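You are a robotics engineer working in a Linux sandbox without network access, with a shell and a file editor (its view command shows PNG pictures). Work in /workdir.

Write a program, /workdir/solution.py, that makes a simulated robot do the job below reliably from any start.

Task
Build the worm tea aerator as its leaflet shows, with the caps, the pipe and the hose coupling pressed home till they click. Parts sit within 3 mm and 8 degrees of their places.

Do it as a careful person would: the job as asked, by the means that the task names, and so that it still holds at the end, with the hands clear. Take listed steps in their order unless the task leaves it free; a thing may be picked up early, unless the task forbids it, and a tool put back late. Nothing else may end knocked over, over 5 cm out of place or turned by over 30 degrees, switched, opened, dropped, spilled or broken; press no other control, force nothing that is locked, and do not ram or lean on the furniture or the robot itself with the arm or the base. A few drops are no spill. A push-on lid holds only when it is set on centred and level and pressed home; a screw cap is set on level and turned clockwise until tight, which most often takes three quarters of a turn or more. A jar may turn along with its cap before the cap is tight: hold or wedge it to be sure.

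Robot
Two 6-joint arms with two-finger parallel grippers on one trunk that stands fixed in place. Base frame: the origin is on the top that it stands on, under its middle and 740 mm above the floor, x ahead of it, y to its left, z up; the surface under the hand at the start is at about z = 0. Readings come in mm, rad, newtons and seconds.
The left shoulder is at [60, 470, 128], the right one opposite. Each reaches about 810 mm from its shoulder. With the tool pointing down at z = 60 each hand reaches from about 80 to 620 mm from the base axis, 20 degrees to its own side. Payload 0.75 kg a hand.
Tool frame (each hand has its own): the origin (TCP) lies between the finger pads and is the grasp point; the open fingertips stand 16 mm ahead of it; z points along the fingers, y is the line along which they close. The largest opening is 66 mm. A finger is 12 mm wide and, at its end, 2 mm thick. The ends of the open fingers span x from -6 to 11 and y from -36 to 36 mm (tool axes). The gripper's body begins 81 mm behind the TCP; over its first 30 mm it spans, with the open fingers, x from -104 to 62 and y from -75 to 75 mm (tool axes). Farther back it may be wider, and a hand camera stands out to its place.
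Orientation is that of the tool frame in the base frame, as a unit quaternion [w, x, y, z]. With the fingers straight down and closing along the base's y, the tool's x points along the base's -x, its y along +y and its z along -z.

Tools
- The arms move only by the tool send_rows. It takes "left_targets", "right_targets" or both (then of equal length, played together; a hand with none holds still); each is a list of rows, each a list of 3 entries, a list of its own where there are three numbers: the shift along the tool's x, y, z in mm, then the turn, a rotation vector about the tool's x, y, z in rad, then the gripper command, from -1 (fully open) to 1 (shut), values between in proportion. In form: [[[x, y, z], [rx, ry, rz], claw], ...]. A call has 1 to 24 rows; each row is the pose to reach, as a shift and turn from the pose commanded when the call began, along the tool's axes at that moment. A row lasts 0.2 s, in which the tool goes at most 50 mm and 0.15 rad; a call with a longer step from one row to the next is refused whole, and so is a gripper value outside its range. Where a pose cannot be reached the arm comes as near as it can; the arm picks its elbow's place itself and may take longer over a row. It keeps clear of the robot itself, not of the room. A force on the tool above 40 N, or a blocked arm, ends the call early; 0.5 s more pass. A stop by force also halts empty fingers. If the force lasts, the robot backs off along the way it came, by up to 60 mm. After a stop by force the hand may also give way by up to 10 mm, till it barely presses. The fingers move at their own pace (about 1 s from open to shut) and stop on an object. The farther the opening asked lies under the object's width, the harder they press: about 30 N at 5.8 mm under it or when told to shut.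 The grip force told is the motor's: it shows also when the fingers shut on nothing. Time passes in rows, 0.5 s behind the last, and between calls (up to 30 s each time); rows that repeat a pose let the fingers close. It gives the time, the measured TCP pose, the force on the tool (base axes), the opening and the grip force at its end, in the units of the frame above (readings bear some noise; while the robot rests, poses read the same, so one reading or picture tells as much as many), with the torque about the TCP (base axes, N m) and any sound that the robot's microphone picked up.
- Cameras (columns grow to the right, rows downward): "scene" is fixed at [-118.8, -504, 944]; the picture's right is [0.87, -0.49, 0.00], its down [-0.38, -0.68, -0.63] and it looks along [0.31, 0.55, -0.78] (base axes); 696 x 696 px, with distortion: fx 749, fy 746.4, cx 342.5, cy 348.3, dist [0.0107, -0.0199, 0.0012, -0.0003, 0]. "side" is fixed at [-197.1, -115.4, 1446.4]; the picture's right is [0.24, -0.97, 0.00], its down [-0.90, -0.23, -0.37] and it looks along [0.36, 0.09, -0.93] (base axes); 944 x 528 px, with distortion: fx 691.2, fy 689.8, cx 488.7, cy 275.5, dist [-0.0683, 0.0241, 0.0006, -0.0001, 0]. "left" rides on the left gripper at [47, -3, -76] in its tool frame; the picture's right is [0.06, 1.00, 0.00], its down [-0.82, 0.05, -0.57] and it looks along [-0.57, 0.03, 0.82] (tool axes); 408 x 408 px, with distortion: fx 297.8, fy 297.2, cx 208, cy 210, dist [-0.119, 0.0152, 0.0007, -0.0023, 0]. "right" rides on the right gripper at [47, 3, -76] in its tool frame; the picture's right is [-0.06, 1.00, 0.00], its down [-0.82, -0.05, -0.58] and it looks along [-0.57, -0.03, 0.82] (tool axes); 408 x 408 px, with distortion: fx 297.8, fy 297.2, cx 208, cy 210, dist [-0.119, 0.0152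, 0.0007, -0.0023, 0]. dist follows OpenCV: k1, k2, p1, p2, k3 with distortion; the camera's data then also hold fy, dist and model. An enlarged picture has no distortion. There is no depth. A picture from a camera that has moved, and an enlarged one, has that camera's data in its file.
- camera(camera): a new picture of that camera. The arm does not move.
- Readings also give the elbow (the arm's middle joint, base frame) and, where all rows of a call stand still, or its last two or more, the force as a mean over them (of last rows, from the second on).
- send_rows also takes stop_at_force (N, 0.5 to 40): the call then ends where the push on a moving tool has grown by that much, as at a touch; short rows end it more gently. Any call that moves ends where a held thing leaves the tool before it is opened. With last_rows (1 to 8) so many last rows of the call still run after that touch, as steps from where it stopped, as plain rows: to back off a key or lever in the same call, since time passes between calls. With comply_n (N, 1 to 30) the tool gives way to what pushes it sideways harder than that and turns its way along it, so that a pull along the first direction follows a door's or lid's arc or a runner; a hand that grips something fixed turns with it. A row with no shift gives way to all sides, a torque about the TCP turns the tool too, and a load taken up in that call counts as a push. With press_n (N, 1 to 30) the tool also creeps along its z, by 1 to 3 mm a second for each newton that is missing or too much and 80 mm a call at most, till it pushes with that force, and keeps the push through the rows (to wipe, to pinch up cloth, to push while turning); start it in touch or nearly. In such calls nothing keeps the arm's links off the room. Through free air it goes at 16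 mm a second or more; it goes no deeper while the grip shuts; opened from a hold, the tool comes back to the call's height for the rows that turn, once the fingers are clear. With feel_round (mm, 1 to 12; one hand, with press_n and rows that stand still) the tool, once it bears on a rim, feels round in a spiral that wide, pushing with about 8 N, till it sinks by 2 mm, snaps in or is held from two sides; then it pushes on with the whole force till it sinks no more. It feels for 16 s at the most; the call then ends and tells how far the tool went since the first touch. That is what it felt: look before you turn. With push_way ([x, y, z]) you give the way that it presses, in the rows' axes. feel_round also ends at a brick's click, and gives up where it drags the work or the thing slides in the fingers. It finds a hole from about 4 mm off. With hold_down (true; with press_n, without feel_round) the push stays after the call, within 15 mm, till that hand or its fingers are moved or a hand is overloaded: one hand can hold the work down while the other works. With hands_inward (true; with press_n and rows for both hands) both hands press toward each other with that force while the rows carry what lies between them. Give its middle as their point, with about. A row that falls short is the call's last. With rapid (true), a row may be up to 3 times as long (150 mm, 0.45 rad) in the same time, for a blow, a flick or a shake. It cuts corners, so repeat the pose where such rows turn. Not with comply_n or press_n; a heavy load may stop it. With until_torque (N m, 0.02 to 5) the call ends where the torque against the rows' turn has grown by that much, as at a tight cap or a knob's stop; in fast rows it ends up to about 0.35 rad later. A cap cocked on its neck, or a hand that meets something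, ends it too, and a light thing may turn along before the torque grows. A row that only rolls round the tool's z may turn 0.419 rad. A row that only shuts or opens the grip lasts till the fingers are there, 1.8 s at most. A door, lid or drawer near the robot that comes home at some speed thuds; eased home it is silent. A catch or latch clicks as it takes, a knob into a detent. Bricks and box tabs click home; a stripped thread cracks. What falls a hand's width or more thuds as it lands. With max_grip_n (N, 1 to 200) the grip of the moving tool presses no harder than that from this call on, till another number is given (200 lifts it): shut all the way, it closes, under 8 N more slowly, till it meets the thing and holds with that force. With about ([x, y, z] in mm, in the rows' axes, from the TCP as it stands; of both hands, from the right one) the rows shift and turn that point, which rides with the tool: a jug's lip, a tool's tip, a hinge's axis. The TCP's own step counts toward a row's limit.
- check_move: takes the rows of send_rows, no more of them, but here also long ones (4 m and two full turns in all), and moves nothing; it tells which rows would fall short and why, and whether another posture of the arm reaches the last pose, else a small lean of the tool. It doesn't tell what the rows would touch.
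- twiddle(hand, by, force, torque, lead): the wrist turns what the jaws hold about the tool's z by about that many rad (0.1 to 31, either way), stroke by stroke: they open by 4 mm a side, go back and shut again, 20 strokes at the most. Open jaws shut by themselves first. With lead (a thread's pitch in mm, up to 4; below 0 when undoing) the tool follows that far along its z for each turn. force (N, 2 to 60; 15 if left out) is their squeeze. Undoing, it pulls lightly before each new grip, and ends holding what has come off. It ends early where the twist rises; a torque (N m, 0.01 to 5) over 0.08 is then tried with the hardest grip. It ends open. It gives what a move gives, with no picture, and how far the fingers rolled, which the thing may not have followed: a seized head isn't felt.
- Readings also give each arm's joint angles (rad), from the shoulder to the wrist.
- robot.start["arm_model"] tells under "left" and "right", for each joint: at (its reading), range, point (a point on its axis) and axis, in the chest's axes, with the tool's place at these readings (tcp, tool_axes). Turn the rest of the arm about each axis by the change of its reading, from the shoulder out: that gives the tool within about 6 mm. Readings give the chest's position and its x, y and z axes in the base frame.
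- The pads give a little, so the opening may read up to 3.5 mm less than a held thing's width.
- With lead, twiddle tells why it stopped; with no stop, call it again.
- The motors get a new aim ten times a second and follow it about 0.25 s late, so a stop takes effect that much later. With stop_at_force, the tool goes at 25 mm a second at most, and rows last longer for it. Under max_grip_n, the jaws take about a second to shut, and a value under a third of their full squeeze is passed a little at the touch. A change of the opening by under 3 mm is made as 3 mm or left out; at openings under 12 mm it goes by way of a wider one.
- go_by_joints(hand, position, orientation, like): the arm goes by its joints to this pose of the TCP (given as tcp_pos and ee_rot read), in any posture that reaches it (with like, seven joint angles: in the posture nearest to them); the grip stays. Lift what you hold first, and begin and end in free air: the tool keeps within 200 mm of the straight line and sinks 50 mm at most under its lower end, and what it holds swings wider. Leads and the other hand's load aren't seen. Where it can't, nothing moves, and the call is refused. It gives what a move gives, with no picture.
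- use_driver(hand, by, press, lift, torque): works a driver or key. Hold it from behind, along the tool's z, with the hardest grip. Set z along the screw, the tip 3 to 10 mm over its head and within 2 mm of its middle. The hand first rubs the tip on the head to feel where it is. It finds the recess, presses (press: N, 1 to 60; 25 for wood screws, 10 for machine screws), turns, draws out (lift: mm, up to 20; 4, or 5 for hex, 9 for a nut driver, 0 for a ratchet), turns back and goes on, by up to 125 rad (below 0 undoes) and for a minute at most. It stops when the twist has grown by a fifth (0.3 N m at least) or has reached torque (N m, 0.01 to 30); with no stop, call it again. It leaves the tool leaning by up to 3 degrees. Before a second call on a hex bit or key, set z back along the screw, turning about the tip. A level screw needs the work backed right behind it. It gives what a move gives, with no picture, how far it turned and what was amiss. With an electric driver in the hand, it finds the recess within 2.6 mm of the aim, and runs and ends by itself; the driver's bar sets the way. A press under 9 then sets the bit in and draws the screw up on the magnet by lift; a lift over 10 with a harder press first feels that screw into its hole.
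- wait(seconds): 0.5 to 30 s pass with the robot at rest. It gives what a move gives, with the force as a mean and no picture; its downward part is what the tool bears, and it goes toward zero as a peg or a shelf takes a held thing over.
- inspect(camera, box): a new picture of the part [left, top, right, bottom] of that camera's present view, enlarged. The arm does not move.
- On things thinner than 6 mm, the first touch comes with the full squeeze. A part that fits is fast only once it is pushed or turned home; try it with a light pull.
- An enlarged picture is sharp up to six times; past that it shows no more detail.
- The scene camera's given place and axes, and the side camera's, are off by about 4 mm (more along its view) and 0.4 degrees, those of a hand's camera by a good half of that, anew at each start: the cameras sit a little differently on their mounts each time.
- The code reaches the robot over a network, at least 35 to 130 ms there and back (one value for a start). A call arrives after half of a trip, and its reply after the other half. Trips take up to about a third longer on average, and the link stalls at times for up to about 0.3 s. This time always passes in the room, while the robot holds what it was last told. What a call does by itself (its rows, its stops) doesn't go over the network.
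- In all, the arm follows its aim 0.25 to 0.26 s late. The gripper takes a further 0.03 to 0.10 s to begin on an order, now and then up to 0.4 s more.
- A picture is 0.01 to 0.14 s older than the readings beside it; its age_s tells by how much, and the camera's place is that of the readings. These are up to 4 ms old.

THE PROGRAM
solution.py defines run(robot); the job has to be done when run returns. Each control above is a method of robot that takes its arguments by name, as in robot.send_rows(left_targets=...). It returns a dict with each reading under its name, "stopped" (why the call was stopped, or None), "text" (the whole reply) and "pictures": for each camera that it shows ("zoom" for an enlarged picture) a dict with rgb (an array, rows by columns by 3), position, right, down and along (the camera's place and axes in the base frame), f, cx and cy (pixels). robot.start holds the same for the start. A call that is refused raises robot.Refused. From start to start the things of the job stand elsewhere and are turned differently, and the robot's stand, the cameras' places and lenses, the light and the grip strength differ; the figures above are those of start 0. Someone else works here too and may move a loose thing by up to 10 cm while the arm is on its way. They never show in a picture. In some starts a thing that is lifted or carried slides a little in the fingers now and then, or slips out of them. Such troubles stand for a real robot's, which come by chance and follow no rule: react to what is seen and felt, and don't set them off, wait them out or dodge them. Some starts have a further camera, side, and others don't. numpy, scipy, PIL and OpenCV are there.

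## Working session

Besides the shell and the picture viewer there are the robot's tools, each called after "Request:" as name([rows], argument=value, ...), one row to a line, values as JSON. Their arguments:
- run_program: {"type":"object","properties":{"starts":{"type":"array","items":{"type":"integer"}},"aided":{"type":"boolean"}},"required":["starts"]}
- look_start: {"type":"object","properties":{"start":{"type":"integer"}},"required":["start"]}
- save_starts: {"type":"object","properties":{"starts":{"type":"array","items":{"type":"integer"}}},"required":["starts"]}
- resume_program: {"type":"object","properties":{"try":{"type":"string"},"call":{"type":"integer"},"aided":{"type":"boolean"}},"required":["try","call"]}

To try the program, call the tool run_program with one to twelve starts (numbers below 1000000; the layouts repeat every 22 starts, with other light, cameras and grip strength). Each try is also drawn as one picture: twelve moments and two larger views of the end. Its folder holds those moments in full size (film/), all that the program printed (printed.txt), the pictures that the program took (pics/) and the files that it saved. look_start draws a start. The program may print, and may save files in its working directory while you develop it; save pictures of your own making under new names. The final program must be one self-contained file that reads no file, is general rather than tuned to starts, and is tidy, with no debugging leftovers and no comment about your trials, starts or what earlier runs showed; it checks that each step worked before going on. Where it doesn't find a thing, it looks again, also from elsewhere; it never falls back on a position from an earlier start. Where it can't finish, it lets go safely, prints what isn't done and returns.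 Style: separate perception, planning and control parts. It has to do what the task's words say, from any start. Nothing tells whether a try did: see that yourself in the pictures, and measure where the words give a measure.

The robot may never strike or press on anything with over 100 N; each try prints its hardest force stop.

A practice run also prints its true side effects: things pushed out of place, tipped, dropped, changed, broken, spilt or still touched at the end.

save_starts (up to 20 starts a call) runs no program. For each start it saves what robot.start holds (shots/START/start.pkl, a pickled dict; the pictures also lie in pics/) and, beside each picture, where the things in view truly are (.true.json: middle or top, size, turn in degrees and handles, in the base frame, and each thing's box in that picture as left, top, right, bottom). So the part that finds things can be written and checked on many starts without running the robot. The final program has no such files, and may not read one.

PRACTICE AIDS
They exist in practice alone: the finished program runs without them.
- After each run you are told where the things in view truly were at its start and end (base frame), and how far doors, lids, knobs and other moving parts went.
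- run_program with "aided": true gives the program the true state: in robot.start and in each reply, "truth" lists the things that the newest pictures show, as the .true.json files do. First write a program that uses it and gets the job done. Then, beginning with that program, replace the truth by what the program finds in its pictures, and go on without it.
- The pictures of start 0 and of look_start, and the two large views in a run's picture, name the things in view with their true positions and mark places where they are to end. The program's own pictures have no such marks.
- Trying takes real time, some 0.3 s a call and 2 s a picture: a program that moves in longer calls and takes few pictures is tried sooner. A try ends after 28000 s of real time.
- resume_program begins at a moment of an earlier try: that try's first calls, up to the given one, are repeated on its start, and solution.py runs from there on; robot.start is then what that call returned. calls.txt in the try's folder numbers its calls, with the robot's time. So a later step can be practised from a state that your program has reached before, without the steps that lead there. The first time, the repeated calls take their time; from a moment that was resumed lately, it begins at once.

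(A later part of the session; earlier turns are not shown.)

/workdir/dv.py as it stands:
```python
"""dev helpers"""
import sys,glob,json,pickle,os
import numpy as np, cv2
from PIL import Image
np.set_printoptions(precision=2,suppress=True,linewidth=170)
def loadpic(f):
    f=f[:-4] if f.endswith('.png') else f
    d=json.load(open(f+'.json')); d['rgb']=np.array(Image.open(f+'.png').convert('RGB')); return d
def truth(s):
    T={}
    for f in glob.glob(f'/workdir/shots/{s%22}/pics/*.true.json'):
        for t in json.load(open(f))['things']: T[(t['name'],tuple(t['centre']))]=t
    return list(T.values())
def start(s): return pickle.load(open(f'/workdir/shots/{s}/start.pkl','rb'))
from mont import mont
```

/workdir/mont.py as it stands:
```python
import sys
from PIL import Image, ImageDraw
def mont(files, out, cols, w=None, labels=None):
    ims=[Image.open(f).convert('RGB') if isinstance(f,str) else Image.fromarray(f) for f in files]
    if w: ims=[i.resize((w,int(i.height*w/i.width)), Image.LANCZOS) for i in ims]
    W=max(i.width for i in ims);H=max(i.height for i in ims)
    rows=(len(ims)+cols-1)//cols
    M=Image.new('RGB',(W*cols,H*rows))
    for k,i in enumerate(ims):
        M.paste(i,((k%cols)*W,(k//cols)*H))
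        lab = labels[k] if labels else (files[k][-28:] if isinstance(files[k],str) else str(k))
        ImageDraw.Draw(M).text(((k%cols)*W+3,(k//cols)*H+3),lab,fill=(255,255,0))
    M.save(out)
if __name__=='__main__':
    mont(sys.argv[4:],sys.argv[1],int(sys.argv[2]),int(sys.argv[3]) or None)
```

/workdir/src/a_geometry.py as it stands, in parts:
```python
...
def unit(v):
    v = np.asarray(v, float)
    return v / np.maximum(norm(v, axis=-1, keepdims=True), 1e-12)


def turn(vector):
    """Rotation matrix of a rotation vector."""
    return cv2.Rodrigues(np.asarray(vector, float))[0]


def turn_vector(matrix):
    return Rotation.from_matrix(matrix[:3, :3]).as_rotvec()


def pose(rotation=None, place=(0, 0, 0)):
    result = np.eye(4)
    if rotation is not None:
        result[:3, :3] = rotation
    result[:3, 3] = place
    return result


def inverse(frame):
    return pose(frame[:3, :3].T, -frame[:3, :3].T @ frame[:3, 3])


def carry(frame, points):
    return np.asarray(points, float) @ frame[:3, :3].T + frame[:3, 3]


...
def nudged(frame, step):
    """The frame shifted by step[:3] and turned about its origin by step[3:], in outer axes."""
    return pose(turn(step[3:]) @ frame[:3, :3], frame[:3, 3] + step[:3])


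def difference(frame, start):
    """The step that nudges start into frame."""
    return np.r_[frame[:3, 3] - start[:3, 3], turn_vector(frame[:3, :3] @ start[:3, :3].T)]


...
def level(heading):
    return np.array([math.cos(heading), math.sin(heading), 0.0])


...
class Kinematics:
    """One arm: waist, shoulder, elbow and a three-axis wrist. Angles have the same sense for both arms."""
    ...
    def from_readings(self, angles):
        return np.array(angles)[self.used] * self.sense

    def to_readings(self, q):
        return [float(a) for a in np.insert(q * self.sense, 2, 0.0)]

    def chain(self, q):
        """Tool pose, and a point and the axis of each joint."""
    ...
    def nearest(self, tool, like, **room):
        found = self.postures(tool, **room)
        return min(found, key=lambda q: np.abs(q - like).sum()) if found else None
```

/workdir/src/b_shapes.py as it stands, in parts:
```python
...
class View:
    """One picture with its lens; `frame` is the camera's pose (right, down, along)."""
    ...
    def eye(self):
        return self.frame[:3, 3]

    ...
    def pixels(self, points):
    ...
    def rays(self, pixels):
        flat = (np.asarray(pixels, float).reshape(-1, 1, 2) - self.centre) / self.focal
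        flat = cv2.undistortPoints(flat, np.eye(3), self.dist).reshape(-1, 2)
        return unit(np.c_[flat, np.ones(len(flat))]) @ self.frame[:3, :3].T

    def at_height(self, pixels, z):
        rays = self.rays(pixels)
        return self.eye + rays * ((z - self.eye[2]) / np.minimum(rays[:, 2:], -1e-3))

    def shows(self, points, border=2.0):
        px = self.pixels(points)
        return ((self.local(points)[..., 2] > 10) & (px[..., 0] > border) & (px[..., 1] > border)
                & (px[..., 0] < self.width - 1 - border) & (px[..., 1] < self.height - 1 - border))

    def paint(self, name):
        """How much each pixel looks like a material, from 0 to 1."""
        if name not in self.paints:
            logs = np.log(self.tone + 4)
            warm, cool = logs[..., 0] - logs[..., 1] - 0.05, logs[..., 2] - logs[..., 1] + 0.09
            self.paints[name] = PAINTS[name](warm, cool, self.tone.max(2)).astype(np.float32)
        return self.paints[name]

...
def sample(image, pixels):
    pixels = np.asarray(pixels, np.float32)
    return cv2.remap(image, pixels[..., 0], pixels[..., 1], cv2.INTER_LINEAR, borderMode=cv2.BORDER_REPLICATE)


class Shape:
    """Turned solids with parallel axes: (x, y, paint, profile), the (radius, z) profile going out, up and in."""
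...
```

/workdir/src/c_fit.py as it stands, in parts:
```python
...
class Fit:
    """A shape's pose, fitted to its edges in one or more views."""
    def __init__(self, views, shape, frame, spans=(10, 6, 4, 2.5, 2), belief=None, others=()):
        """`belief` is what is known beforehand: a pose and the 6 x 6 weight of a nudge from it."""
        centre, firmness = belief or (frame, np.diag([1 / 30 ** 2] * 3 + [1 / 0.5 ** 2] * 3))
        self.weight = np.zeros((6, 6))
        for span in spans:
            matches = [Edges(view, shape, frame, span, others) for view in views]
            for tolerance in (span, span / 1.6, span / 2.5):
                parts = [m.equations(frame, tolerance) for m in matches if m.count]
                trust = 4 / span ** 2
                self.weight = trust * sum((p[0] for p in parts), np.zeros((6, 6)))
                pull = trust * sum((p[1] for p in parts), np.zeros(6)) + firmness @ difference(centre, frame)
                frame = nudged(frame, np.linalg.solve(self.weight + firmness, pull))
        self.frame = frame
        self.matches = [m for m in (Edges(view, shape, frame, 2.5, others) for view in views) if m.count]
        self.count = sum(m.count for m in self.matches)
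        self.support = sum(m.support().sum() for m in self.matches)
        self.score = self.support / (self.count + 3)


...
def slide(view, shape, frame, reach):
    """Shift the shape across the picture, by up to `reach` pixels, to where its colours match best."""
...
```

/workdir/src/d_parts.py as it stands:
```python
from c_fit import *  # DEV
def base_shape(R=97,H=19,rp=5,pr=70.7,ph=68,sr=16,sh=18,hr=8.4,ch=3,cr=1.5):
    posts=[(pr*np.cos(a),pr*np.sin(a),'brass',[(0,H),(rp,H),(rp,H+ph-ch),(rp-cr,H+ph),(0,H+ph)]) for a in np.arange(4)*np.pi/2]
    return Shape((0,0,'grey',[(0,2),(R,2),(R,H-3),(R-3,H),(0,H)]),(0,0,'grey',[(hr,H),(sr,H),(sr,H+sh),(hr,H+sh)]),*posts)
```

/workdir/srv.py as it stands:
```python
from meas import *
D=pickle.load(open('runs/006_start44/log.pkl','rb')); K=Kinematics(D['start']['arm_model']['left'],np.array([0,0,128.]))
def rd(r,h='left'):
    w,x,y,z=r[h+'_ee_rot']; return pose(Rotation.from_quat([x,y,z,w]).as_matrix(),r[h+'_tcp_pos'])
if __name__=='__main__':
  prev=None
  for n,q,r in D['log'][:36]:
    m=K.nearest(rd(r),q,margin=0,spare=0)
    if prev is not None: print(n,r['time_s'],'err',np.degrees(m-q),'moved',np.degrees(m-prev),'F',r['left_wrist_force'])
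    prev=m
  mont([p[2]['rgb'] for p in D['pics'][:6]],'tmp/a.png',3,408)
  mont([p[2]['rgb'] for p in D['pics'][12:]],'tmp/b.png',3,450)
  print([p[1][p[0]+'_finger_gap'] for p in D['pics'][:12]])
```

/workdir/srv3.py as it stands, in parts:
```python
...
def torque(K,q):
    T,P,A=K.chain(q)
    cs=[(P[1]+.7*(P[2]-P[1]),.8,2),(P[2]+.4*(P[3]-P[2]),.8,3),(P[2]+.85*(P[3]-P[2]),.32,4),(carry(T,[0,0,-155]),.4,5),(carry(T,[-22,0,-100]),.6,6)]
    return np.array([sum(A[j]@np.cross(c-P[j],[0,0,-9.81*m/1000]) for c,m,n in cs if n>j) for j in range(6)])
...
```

```bash
cd /workdir
python3 - <<'E'
from meas import *
st=start(0); a=View(st['pictures']['scene']); b=View(st['pictures']['side']); d='runs/002_start0/pics/'
def tri(*vp):
    A=np.zeros((3,3));B=np.zeros(3)
    for v,p in vp:
        r=v.rays([p])[0]; M=np.eye(3)-np.outer(r,r); A+=M;B+=M@v.eye
    return np.linalg.solve(A,B)
z=View(loadpic(d+'001_zoom'))
TL=tri((z,(223,11)),(b,(297,56))); TR=tri((z,(683,352)),(b,(491,86))); BL=z.at_height([[24,409]],4)[0]; BR=a.at_height([[489,322]],4)[0]
print('leaflet1',TL,TR,BL,BR,norm(TL-TR),norm(BL-BR),norm(TL-BL),norm(TR-BR))
print('leaflet2',tri((a,(616,189)),(b,(512,97))),a.at_height([[501,347]],4),b.at_height([[494,218],[688,262]],4))
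z=View(loadpic(d+'010_zoom'))
C=z.at_height([[72,307],[437,169],[306,647]],9); print(C,norm(C[1]-C[0]),norm(C[2]-C[0])); ex=unit(C[1]-C[0]); ey=-unit(C[2]-C[0]); c=(C[1]+C[2])/2; print(c,ex,ey)
for n,P in (('cap',[[161,319],[220,400],[283,486],[349,576]]),('stone',[[284,271],[345,350],[410,433],[479,521]]),('gasket',[[403,224],[468,301],[534,382],[605,467]])):
    W=z.at_height(np.array(P)-[0,4],9)-c; print(n,np.c_[W@ex,W@ey].round(0).tolist())
C=a.at_height([[397,478],[508,421],[616,548],[498,623]],9); print(C,norm(C-np.roll(C,1,0),axis=1)); ex=unit(C[1]-C[0]+C[2]-C[3]); ey=unit(C[0]-C[3]+C[1]-C[2]); c=C.mean(0); print(c,ex,ey)
W=a.at_height([[440,486],[473,532],[511,582],[573,537]],9)-c; print(np.c_[W@ex,W@ey].round(0).tolist())
print('pots',a.at_height([[335,171],[358,148]],0),b.at_height([[722,212],[712,268]],0), 'mast',a.at_height([[196,510],[271,510]],0),'arm',a.at_height([[218,272],[186,322]],10))
for s in range(0,20,3):
    st=start(s);o=[]
    for h in('left','right'):
        w,x,y,zz=st[h+'_ee_rot']; T=pose(Rotation.from_quat([x,y,zz,w]).as_matrix(),st[h+'_tcp_pos']); o.append(difference(inverse(T)@View(st['pictures'][h]).told,np.eye(4))*[1,1,1,57.3,57.3,57.3])
    print(o)
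E
```

```text
leaflet1 [650.27 529.08 244.65] [673.78 103.89 242.5 ] [473.27 494.47   4.  ] [497.17  86.65   4.  ] 425.85222499117384 408.52498230261466 300.73578288534526 297.2668978159727
leaflet2 [661.5   53.07 243.  ] [[481.71  33.63   4.  ]] [[ 497.2    46.64    4.  ]
 [ 497.5  -407.91    4.  ]]
[[206.23 446.84   9.  ]
 [401.86 447.39   9.  ]
 [205.57 209.2    9.  ]] 195.631090849026 237.64196105916332
[303.71 328.3    9.  ] [1. 0. 0.] [ 0.  1. -0.]
cap [[-63.0, 93.0], [-63.0, 32.0], [-63.0, -30.0], [-63.0, -91.0]]
stone [[1.0, 94.0], [1.0, 33.0], [2.0, -29.0], [2.0, -91.0]]
gasket [[66.0, 95.0], [67.0, 33.0], [66.0, -28.0], [67.0, -90.0]]
[[ 205.73  -88.43    9.  ]
 [ 400.63  -88.75    9.  ]
 [ 401.15 -319.27    9.  ]
 [ 206.06 -321.51    9.  ]] [233.09 194.91 230.52 195.11]
[ 303.39 -204.49    9.  ] [1. 0. 0.] [-0.  1.  0.]
[[-52.0, 76.0], [-53.0, -3.0], [-52.0, -83.0], [58.0, -75.0]]
pots [[473.43 568.01   0.  ]
 [552.15 610.97   0.  ]] [[ 646.68 -469.55    0.  ]
 [ 498.22 -464.37    0.  ]] mast [[-58.56  10.42   0.  ]
 [ 31.22 -40.75  -0.  ]] arm [[151.05 411.19  10.  ]
 [ 58.27 330.2   10.  ]]
[array([ 46.96,  -3.08, -76.46, -28.09, -26.42,  83.62]), array([ 47.67,   2.15, -76.44, -26.9 , -28.62,  90.16])]
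[array([ 47.11,  -2.87, -76.57, -28.  , -26.44,  83.81]), array([ 47.8 ,   2.22, -76.26, -26.8 , -28.54,  90.41])]
[array([ 46.95,  -2.77, -76.36, -28.14, -26.43,  83.68]), array([ 46.25,   3.69, -77.  , -26.8 , -28.59,  90.28])]
[array([ 48.14,  -3.23, -75.46, -28.12, -26.33,  83.64]), array([ 46.96,   1.66, -76.56, -26.89, -28.47,  90.15])]
[array([ 46.71,  -2.87, -76.37, -28.03, -26.38,  83.65]), array([ 46.55,   1.9 , -76.57, -26.91, -28.55,  90.23])]
[array([ 47.15,  -2.81, -76.38, -28.05, -26.27,  83.53]), array([ 48.24,   3.37, -76.27, -26.92, -28.36,  90.17])]
[array([ 47.01,  -2.72, -76.37, -28.22, -26.35,  83.58]), array([ 46.05,   3.6 , -76.7 , -26.93, -28.54,  90.28])]
```

```bash
cd /workdir
cat > src/d_parts.py <<'E'
from c_fit import *  # DEV


def ring(inner, outer, height):
    return [(inner, -height / 2), (outer, -height / 2), (outer, height / 2), (inner, height / 2)]


DECK, POST_TOP, SOCKET_TOP = 22.0, 89.0, 40.0
POSTS = [70.7 * level(k * math.pi / 2) for k in range(4)]
BASE = Shape(*[(x, y, 'brass', [(0, DECK), (5, DECK), (5, POST_TOP - 2.75), (3.5, POST_TOP), (0, POST_TOP)])
               for x, y, _ in POSTS],
             (0, 0, 'grey', [(8.35, DECK), (16, DECK), (16, SOCKET_TOP), (8.35, SOCKET_TOP)]))
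E
cat > src/e_gripper.py <<'E'
from d_parts import *  # DEV

WIDE_OPEN = 66.0


class FingerEdges:
    """The fingers' outline as their camera sees it, in the tool frame; fits like a Shape."""
    paints = ['black']
    lines = (((6, 0, 15.5), (-1.7, 0, 15.6), (0, -1, 0), 6),
             ((-2.5, 0.2, 13.5), (-20, 5.1, -35), (0, -1, 0), 40),
             ((8.4, 3.0, 14), (15.25, 17.5, -20), (0.8, 0.4, 0.4), 25))

    def __init__(self, gap):
        found = []
        for start, end, normal, count in self.lines:
            points = np.linspace(start, end, count + 2)[1:-1] + EY * gap / 2
            half = np.c_[points, np.tile(np.r_[unit(np.subtract(end, start)), normal], (count, 1))]
            found += [half, half * np.tile([1, -1, 1], 3)]
        self.found = np.concatenate(found)

    def edges(self, eye, spacing):
        count = len(self.found)
        return self.found[:, :3], self.found[:, 3:6], self.found[:, 6:], np.ones(count, bool), np.zeros(count, int)


def cover_fingers(view, tool, gap):
    """Mark the pixels that the camera's own fingers hide."""
    blade = [(6, 0, 15.7), (-1.7, 0, 15.7), (8, 2.2, 16), (-1.7, 2.2, 16), (-26, 6.8, -52), (21, 29, -45), (25, 3, -47)]
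    knuckle = [(x, t, z) for x, z in ((10, -47), (26, -46), (32, -54), (32, -64), (0, -70)) for t in (2.5, 30)]
    mask = np.zeros((view.height, view.width), np.uint8)
    for piece, side in itertools.product((blade, knuckle), (1, -1)):
        corners = carry(tool, (np.array(piece) + EY * gap / 2) * [1, side, 1])
        local = view.local(corners)
        hull = corners[cv2.convexHull((local[:, :2] / local[:, 2:]).astype(np.float32), returnPoints=False)[:, 0]]
        border = np.concatenate([np.linspace(a, b, 12) for a, b in zip(hull, np.roll(hull, -1, 0))])
        cv2.fillPoly(mask, [view.pixels(border).round().astype(np.int32)], 1)
    margin = 2 * int(1.5 + 0.35 * view.scale(tool[:3, 3])) + 1
    view.covered = cv2.dilate(mask, np.ones((margin, margin), np.uint8)).astype(np.float32)


def finger_balls():
    """Balls (x, y, z, radius) that fill one finger, y counted from its inner face."""
    balls = []
    for z in (15, 12.5, 9.5, 6, 2, -3, -9, -16, -24, -33, -43, -55, -68):
        back = 16 - z
        radius = min(1.1 + 0.17 * back, 13)
        low, high = max(-2.7 - 0.36 * back, -27) + radius, min(6.8 + 0.33 * back, 32) - radius
        balls += [(x, radius + 0.05 * back, z, radius) for x in np.linspace(low, high, 4)]
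    return np.array(balls)


FINGER_BALLS = finger_balls()
BODY_BALLS = np.array(
    [(x, y, -95, 15) for x in (-12, 12) for y in np.linspace(-62, 62, 8)]                   # rail
    + [(53, 0, -84, 13), (35, 0, -92, 10)]                                                  # camera in use
    + [(x, y, z, 15) for x, z in ((-92, -107), (-72, -115), (-94, -118), (-50, -122)) for y in (-10, 10)]
    + [(0, 0, z, 37) for z in (-130, -160, -195)], float)


def hand_balls(gap):
    finger = FINGER_BALLS + [0, gap / 2, 0, 0]
    return np.r_[finger, finger * [1, -1, 1, 1], BODY_BALLS]


class Block:
    """An obstacle: a box, or with two half sizes a cylinder along the frame's z; `margin` is kept from it."""

    def __init__(self, frame, half, margin=0.0):
        self.back, self.half, self.margin = inverse(frame), np.array(half, float), margin
        self.middle, self.size = frame[:3, 3], norm(half) + margin

    def distance(self, points):
        local = np.abs(carry(self.back, points))
        if len(self.half) == 2:
            local = np.stack([np.hypot(local[..., 0], local[..., 1]), local[..., 2]], -1)
        beyond = local - self.half
        return norm(np.maximum(beyond, 0), axis=-1) + np.minimum(beyond.max(-1), 0) - self.margin


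def column(x, y, radius, top, margin=0.0, foot=0.0):
    return Block(pose(None, (x, y, (foot + top) / 2)), (radius, (top - foot) / 2), margin)


def clearance(points, radii, blocks, enough=25.0):
    """Least room around each set of balls (the last axis but one), counted up to `enough`."""
    least = np.full(points.shape[:-1], enough)
    low, high = points.reshape(-1, 3).min(0), points.reshape(-1, 3).max(0)
    for block in blocks:
        reach = block.size + radii + enough
        if norm(np.clip(block.middle, low, high) - block.middle) < reach.max():
            near = ((points - block.middle) ** 2).sum(-1) < reach ** 2
            room = block.distance(points[near]) - np.broadcast_to(radii, near.shape)[near]
            least[near] = np.minimum(least[near], room)
    return least.min(-1)


def placed(frames, balls):
    """Centres of the balls for each of several frames."""
    frames = np.asarray(frames)
    return np.einsum('nij,mj->nmi', frames[:, :3, :3], balls[:, :3]) + frames[:, None, :3, 3]
E
cat > src/f_arm.py <<'E'
from e_gripper import *  # DEV


class Trouble(Exception):
    """A step did not go as planned; the scene has to be looked at anew."""


class Bump(Trouble):
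    pass


class Slip(Trouble):
    pass


class Arm:
    """One arm: its readings corrected by calibration, moves that allow for joint friction, and its camera."""

    def __init__(self, robot, side):
        self.robot, self.side = robot, side
        self.kinematics = Kinematics(robot.start['arm_model'][side], np.array(robot.start['chest position']))
        self.errors = np.zeros(9)            # joint zero offsets, then the flex of shoulder, elbow and wrist
        self.told_mounts = []
        self.mount_error = np.eye(4)
        self.lag_trim = np.zeros((2, 6))
        self.claw = -1.0
        self.take(robot.start)
        self.commanded = self.read_tool
        self.note_mount(View(robot.start['pictures'][side]))

    # ---- state

    def take(self, reply):
        w, x, y, z = reply[self.side + '_ee_rot']
        self.read_tool = pose(Rotation.from_quat([x, y, z, w]).as_matrix(), reply[self.side + '_tcp_pos'])
        self.read_q = self.angles_of(self.read_tool, self.kinematics.from_readings(reply[self.side + '_joint angles']))
        self.gap = reply[self.side + '_finger_gap']
        self.force = np.array(reply[self.side + '_wrist_force'])

    def angles_of(self, tool, q):
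        """Joint angles near q that give this tool pose."""
        scale = np.array([1, 1, 1, 100, 100, 100])
        for _ in range(2):
            now, points, axes = self.kinematics.chain(q)
            slopes = np.c_[np.cross(axes, now[:3, 3] - points), axes].T * scale[:, None]
            q = q + np.linalg.solve(slopes.T @ slopes + 100 * np.eye(6), slopes.T @ (difference(tool, now) * scale))
        return q

    def loads(self, q):
        """Gravity's torque on each joint in N m, from rough link masses."""
        tool, points, axes = self.kinematics.chain(q)
        centres = np.array([points[1] + 0.7 * (points[2] - points[1]), points[2] + 0.4 * (points[3] - points[2]),
                            points[2] + 0.85 * (points[3] - points[2]), *carry(tool, [(0, 0, -155), (-22, 0, -100)])])
        weights = np.triu(np.ones((6, 5)), -1) * [0.8, 0.8, 0.32, 0.4, 0.6] * 9.81e-3
        return (np.cross(axes, weights @ centres - points * weights.sum(1, keepdims=True)) @ -UP)

    def correction(self, q, errors=None):
        """True joint angles less read ones."""
        errors = self.errors if errors is None else errors
        flex = np.array([0, errors[6], errors[7], errors[8], errors[8], errors[8]])
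        return errors[:6] + flex * self.loads(q)

    @property
    def q(self):
        return self.read_q + self.correction(self.read_q)

    @property
    def tool(self):
        return self.kinematics.tool(self.q)

    # ---- camera

    def note_mount(self, view):
        self.told_mounts.append(difference(inverse(self.read_tool) @ view.told, np.eye(4)))
        self.told_mount = nudged(np.eye(4), np.median(self.told_mounts, axis=0))

    @property
    def mount(self):
        return self.mount_error @ self.told_mount

    def camera_pose(self, read_q, errors=None):
        return self.kinematics.tool(read_q + self.correction(read_q, errors)) @ self.mount

    def look(self, at=None):
        """A picture from the hand; with `at`, enlarged to hold these points."""
        box = None if at is None else self.zoom_box(at)
        if box is None:
            view = View(self.robot.camera(camera=self.side)['pictures'][self.side])
        else:
            view = View(self.robot.inspect(camera=self.side, box=box)['pictures']['zoom'])
        if len(self.told_mounts) < 25:
            self.note_mount(view)
        view.read_q, view.gap = self.angles_of(view.told @ inverse(self.told_mount), self.read_q), self.gap
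        return self.place_view(view)

    def place_view(self, view):
        view.frame = self.camera_pose(view.read_q)
        view.tool = view.frame @ inverse(self.mount)
        cover_fingers(view, view.tool, view.gap)
        return view

    def lens(self, tool=None):
        """The camera as it would stand with the tool at this pose."""
        if not hasattr(self, 'start_view'):
            self.start_view = View(self.robot.start['pictures'][self.side])
        self.start_view.frame = (self.tool if tool is None else tool) @ self.mount
        return self.start_view

    def zoom_box(self, points):
        lens = self.lens()
        px = np.clip(lens.pixels(points), 0, [lens.width, lens.height])
        size = max(np.ptp(px, axis=0).max() + 16, lens.width / 6)
        if size > 0.85 * min(lens.width, lens.height):
            return None
        corner = np.clip((px.min(0) + px.max(0) - size) / 2, 0, [lens.width - size, lens.height - size])
        return [int(c) for c in (*corner, *(corner + size))]

    # ---- motion

    def lags(self, q):
        """How far the command leads each joint while it moves up (first row) or down."""
        load = self.loads(q)
        both = np.array([[0.12, 0.12, -0.07, 0.13, 0.12, 0.2], [-0.12, -0.22, -0.85, -0.15, -0.25, -0.2]])
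        both[:, 1] += -0.12 * load[1] + np.array([0.065, -0.065]) * abs(load[1])
        both[:, 2] += np.array([-0.03, -0.12]) * (load[2] - 4.7)
        both[:, 3] -= 0.35 * load[3]
        return both * DEG + self.lag_trim

    def aim(self, q, going):
        """The pose to command for the true joint angles q; `going` is each joint's direction, from -1 to 1."""
        up, down = self.lags(q)
        return self.kinematics.tool(q - self.correction(q) + (up + down) / 2 + going * (up - down) / 2)

    def call(self, name, **arguments):
        try:
            reply = getattr(self.robot, name)(**arguments)
        except self.robot.Refused as refusal:
            raise Trouble(f'{name} refused: {refusal}')
        self.take(reply)
        self.text = reply['text']
        trace(self, name, reply)  # DEV
        if reply['stopped']:
            self.commanded = self.read_tool
            raise (Bump if 'force' in reply['stopped'] or 'block' in reply['stopped'] else Slip)(reply['stopped'])
        return reply

    def send(self, aims, **options):
        """Play commanded poses as rows, adding rows where a step would be too long."""
        rows, last = [], self.commanded
        for aim in aims:
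            step = difference(aim, last)
            count = int(max(norm(step[:3]) / 48, norm(step[3:]) / 0.145)) + 1
            rows += [nudged(last, step * (k + 1) / count) for k in range(count)]
            last = aim
        while rows:
            back = inverse(self.commanded)
            count = min(len(rows), 20)
            moves = [back @ row for row in rows[:count]]
            targets = [[move[:3, 3].tolist(), turn_vector(move).tolist(), self.claw] for move in moves]
            self.call('send_rows', **{self.side + '_targets': targets}, **options)
            self.commanded, rows = rows[count - 1], rows[count:]

    def follow(self, path, pace=35.0, hold=2):
        """Pass through true joint angles at `pace` mm a row, then ease the motors into their dead band."""
        aims, last, going = [], self.q, np.zeros(6)
        for q in path:
            step = difference(self.kinematics.tool(q), self.kinematics.tool(last))
            count = int(max(norm(step[:3]), np.abs(q - last).max() * 330, norm(step[3:]) * 280) / pace) + 1
            going = np.clip(going + (q - last) / (0.04 * DEG), -1, 1)
            aims += [self.aim(last + (q - last) * (k + 1) / count, going) for k in range(count)]
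            last = q
        self.send(aims + aims[-1:] * hold + [self.aim(last, going * 0.3)])

    def jump(self, q):
        """Go by the joints; used where rows would pass the wrist's singularity."""
        aim = self.aim(q, np.sign(q - self.q))
        x, y, z, w = Rotation.from_matrix(aim[:3, :3]).as_quat().tolist()
        self.call('go_by_joints', hand=self.side, position=aim[:3, 3].tolist(), orientation=[w, x, y, z],
                  like=self.kinematics.to_readings(q))
        self.commanded = aim

    def travel(self, path):
        """Follow a planned route of joint angles."""
        smooth, last = [], self.q
        for q in path:
            if min(q[4] * np.sign(last[4]), abs(last[4])) < 0.2:
                if smooth:
                    self.follow(smooth)
                self.jump(q)
                smooth = []
            else:
                smooth.append(q)
            last = q
        if smooth:
            self.follow(smooth)

    def straight(self, tool, spacing=12.0):
        """Joint angles along the straight way to a tool pose."""
        start, q = self.tool, self.q
        step = difference(tool, start)
        count = int(max(norm(step[:3]), 150 * norm(step[3:])) / spacing) + 1
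        path = []
        for k in range(count):
            q = self.kinematics.nearest(nudged(start, step * (k + 1) / count), q, margin=0.05, spare=1.0)
            if q is None:
                raise Trouble('the straight way leaves the reach')
            path.append(q)
        return path

    def line(self, tool, pace=13.0):
        self.follow(self.straight(tool, min(pace * 0.95, 12.0)), pace)

    def set_gap(self, gap, **options):
        self.claw = float(np.clip(1 - 2 * gap / WIDE_OPEN, -1, 1))
        self.send([self.commanded], **options)
E
cat > src/devtrace.py <<'E'
import pickle,time
LOG=[]
KNOWN=('left_','right_','time_s','chest','left joints','right joints')
def trace(arm,name,reply):
    extra=[l for l in reply['text'].split('\n') if not l.startswith(KNOWN)]
    if extra: print('   [%s %s t=%s] %s'%(arm.side,name,reply.get('time_s'),' | '.join(extra)))
E
sed -i 's/^from e_gripper import \*  # DEV/from e_gripper import *  # DEV\nfrom devtrace import *  # DEV/' src/f_arm.py
cat > src/g_calibrate.py <<'E'
from f_arm import *  # DEV


def firmness(place, tilt, axes=np.eye(3)):
    """6 x 6 weight of a nudge from standard deviations in mm and rad along the given axes."""
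    weight = np.zeros((6, 6))
    weight[:3, :3] = axes @ np.diag(np.broadcast_to(place, 3) ** -2.0) @ axes.T
    weight[3:, 3:] = axes @ np.diag(np.broadcast_to(tilt, 3) ** -2.0) @ axes.T
    return weight


def measure_mount(arm, views):
    """Where the camera sits on the hand, from the outline of the open fingers."""
    for view in views:
        view.frame, view.covered = arm.told_mount, np.zeros_like(view.covered)
    fit = Fit(views, FingerEdges(WIDE_OPEN), np.eye(4), spans=(25, 18, 12, 8, 5, 3, 2, 2),
              belief=(np.eye(4), firmness(2.5, 0.003)))
    if fit.score > 0.6:
        arm.mount_error = inverse(fit.frame)
    for view in views:
        arm.place_view(view)
    return fit.score


def search_base(view):
    """The base's pose anywhere before the robot: four brass posts on a square."""
    brass = cv2.GaussianBlur(view.paint('brass') * (1 - view.covered), (0, 0), 1.5)
    step = 2.0
    x, y = np.meshgrid(np.arange(100, 620, step), np.arange(-300, 300, step), indexing='ij')
    evidence = np.zeros(x.shape, np.float32)
    for z in np.linspace(DECK + 8, POST_TOP - 8, 6):
        points = np.stack([x, y, np.full(x.shape, z)], -1)
        evidence += sample(brass, view.pixels(points)) * view.shows(points) / 6
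    evidence = np.clip(evidence - cv2.blur(evidence, (13, 13)), 0, 0.45)
    evidence = cv2.GaussianBlur(cv2.dilate(evidence, np.ones((5, 5), np.uint8)), (0, 0), 1.5)
    best = (0, None)
    for heading in np.arange(0, 90, 3) * DEG:
        shifts = np.round(np.array(POSTS) @ turn(UP * heading).T / step).astype(int)
        total = sum(np.roll(evidence, (-dx, -dy), (0, 1)) for dx, dy, _ in shifts)
        cell = np.unravel_index(np.argmax(total), total.shape)
        if total[cell] > best[0]:
            best = (total[cell], pose(turn(UP * heading), (x[cell], y[cell], 0)))
    return None if best[1] is None else fit_base(view, best[1], reach=6)


def fit_base(view, guess, reach=40):
    fit = Fit([view], BASE, slide(view, BASE, guess, reach), spans=(10, 8, 6, 4, 2.5, 2, 2))
    return fit if fit.score > 0.5 and fit.count > 60 else None


def calibrate(arms, sightings, base):
    """Joint errors of the arms and the base's pose that agree with all sightings (arm, view, fit) of the base."""
    spread = np.r_[np.array([0.8, 0.6, 0.6, 2.0, 2.0, 2.0]) * DEG, np.array([0.03, 0.05, 0.4]) * DEG]
    spread = np.r_[np.tile(spread, len(arms)), 30, 30, 0.3]
    roots = [np.linalg.cholesky(np.linalg.inv(np.linalg.inv(fit.weight / 4 + 1e-6 * np.eye(6))
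                                              + np.diag([0.3 ** 2] * 3 + [0.0015 ** 2] * 3))).T for _, _, fit in sightings]

    def base_of(values):
        return nudged(base, np.r_[values[-3:-1], 0, 0, 0, values[-1]])

    def misses(scaled):
        values, rows = scaled * spread, []
        for (arm, view, fit), root in zip(sightings, roots):
            camera = arm.camera_pose(view.read_q, values[9 * arms.index(arm):][:9])
            rows.append(root @ difference(fit.seen_from @ inverse(camera) @ base_of(values), fit.frame))
        return np.array(rows)

    scaled = np.zeros(len(spread))
    for round_ in range(5):
        miss = misses(scaled)
        trust = (1 if round_ < 2 else 1 / np.sqrt(1 + (miss ** 2).sum(1, keepdims=True) / 16)) * np.ones(miss.shape)
        slopes = np.array([((misses(scaled + e * 1e-3) - miss) * trust).ravel() * 1e3 for e in np.eye(len(spread))]).T
        scaled -= np.linalg.solve(slopes.T @ slopes + np.eye(len(spread)), slopes.T @ (miss * trust).ravel() + scaled)
    for index, arm in enumerate(arms):
        arm.errors = (scaled * spread)[9 * index:][:9]
    return base_of(scaled * spread), norm(misses(scaled), axis=1)
E
sed -i 's/^        self.frame = frame$/        self.frame, self.seen_from = frame, views[0].frame/' src/c_fit.py
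python3 - <<'E'
import sys; sys.path.insert(0,'src')
from dv import *
from g_calibrate import *
import srv3
class R: start=start(0)
a=Arm(R,'left'); q=np.array([-1,.2,1.3,.4,1.2,.3]); print(a.loads(q),srv3.torque(a.kinematics,q))
for s in range(20):
    v=View(start(s)['pictures']['scene']); f=search_base(View(start(s)['pictures']['side'])) or search_base(v)
    print(s,f and (f.frame[:3,3].round(0),round(np.degrees(math.atan2(f.frame[1,0],f.frame[0,0]))),round(f.score,2)))
E
```

```text
0 tau= [-12.04   0.    -0.02] res 0.27 0.28
      small 1 11 lag [0. 0.] res 0.23 g 0.0
      small -1 11 lag [-0.15  0.  ] res 0.19 g 0.0
      big 1 51 lag [0.12 0.  ] res 0.08 g 0.0
      big -1 55 lag [-0.1  0. ] res 0.09 g 0.0
1 tau= [ 2.49  0.06 -0.13] res 0.84 0.85
      small 1 11 lag [ 0.14 -0.06] res 0.10 g 4.6
      small -1 11 lag [-0.12 -0.2 ] res 0.17 g 4.6
      big 1 59 lag [ 0.09 -0.05] res 0.15 g 8.2
      big -1 49 lag [-0.25 -0.18] res 0.12 g 6.5
2 tau= [-282.82   -1.65    5.83] res 1.18 2.27
      small 1 10 lag [-0.5   0.08] res 0.21 g 4.9
      small -1 9 lag [-0.47 -0.09] res 0.18 g 4.9
      big 1 57 lag [ 1.06 -0.23] res 0.16 g 4.8
      big -1 57 lag [-0.16 -0.14] res 0.16 g 4.7
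3 tau= [-12.89  -0.36   0.  ] res 0.11 0.12
      small 1 20 lag [ 0.13 -0.01] res 0.20 g -0.0
      small -1 24 lag [-0.04 -0.01] res 0.17 g -0.0
      big 1 51 lag [ 0.12 -0.3 ] res 0.12 g -0.0
      big -1 51 lag [-0.18 -0.41] res 0.16 g 0.1
4 tau= [75.01 -0.51  0.24] res 1.44 1.48
      small 1 20 lag [ 0.05 -0.13] res 0.21 g 0.4
      small -1 18 lag [-0.3   0.02] res 0.14 g 0.4
      big 1 57 lag [ 0.18 -0.16] res 0.17 g 0.1
      big -1 57 lag [-0.24 -0.03] res 0.16 g 0.2
5 tau= [-1.78 -0.18 -0.  ] res 0.04 0.04
      small 1 20 lag [-0.07  0.  ] res 0.26 g 0.0
      small -1 22 lag [-0.2  -0.01] res 0.36 g 0.0
      big 1 50 lag [ 0.2  -0.04] res 0.14 g 0.0
      big -1 63 lag [-0.19 -0.09] res 0.20 g -0.0
[ 0.    8.21  5.11 -0.22  0.41  0.06] [ 0.    8.21  5.11 -0.22  0.41  0.06]
0 (array([342.,  67.,   3.]), 45, np.float64(0.72))
1 (array([381.,   3.,   1.]), 45, np.float64(0.78))
2 (array([334., -38.,  -3.]), 45, np.float64(0.79))
3 (array([332.,   5.,  -1.]), 45, np.float64(0.69))
4 (array([272.,   5.,  -2.]), 45, np.float64(0.81))
5 (array([329., -37.,   4.]), 45, np.float64(0.75))
6 (array([327., -35.,   0.]), 45, np.float64(0.67))
7 (array([334., -42.,  -4.]), 45, np.float64(0.79))
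8 (array([324., -35.,   6.]), 45, np.float64(0.86))
9 (array([385., -49.,   2.]), 45, np.float64(0.74))
10 (array([279.,  12.,  -2.]), 45, np.float64(0.74))
11 (array([380., -42.,   1.]), 45, np.float64(0.67))
12 (array([377., -47.,  -0.]), 45, np.float64(0.85))
13 None
14 (array([379.,  63.,  -5.]), 45, np.float64(0.78))
15 (array([323., -88.,   2.]), 45, np.float64(0.86))
16 (array([281.,  61.,   5.]), 45, np.float64(0.87))
17 (array([370.,   3.,   7.]), 45, np.float64(0.61))
18 (array([337., -42.,  -4.]), 45, np.float64(0.76))
19 (array([371.,  11.,  -8.]), 45, np.float64(0.83))
```

```bash
cd /workdir; ls -la; ls src runs; wc -l src/*.py
```

```text
total 84
drwxr-xr-x  8 agent agent 4096 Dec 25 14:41 .
drwxr-xr-x 22 root  root  4096 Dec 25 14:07 ..
-rw-r--r--  1 agent agent 1158 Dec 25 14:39 body.py
-rw-r--r--  1 agent agent 1231 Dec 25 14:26 cal1.py
-rw-r--r--  1 agent agent 2598 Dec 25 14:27 cal2.py
-rw-r--r--  1 agent agent  613 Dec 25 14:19 dv.py
-rw-r--r--  1 agent agent 2719 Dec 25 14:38 fing.py
-rw-r--r--  1 agent agent 2296 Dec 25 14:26 meas.py
-rw-r--r--  1 agent agent  778 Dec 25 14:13 mont.py
drwxr-xr-x  2 agent agent 4096 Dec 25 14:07 pics
-rw-r--r--  1 agent agent  728 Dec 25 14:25 plot.py
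drwxr-xr-x  9 agent agent 4096 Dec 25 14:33 runs
drwxr-xr-x 22 agent agent 4096 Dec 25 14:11 shots
-rw-r--r--  1 agent agent 2861 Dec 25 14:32 solution.py
drwxr-xr-x  3 agent agent 4096 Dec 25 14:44 src
-rw-r--r--  1 agent agent  687 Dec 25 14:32 srv.py
-rw-r--r--  1 agent agent  763 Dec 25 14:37 srv2.py
-rw-r--r--  1 agent agent 1550 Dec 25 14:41 srv3.py
drwxr-xr-x  3 agent agent 4096 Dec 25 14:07 start0
drwxr-xr-x  2 agent agent 4096 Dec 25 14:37 tmp
runs:
002_start0
003_start0
004_start0
004_start22
004_start44
005_start44
006_start44

src:
__pycache__
a_geometry.py
b_shapes.py
c_fit.py
d_parts.py
devtrace.py
e_gripper.py
f_arm.py
g_calibrate.py
  151 src/a_geometry.py
  154 src/b_shapes.py
  127 src/c_fit.py
   12 src/d_parts.py
    6 src/devtrace.py
  100 src/e_gripper.py
  216 src/f_arm.py
   76 src/g_calibrate.py
  842 total
```

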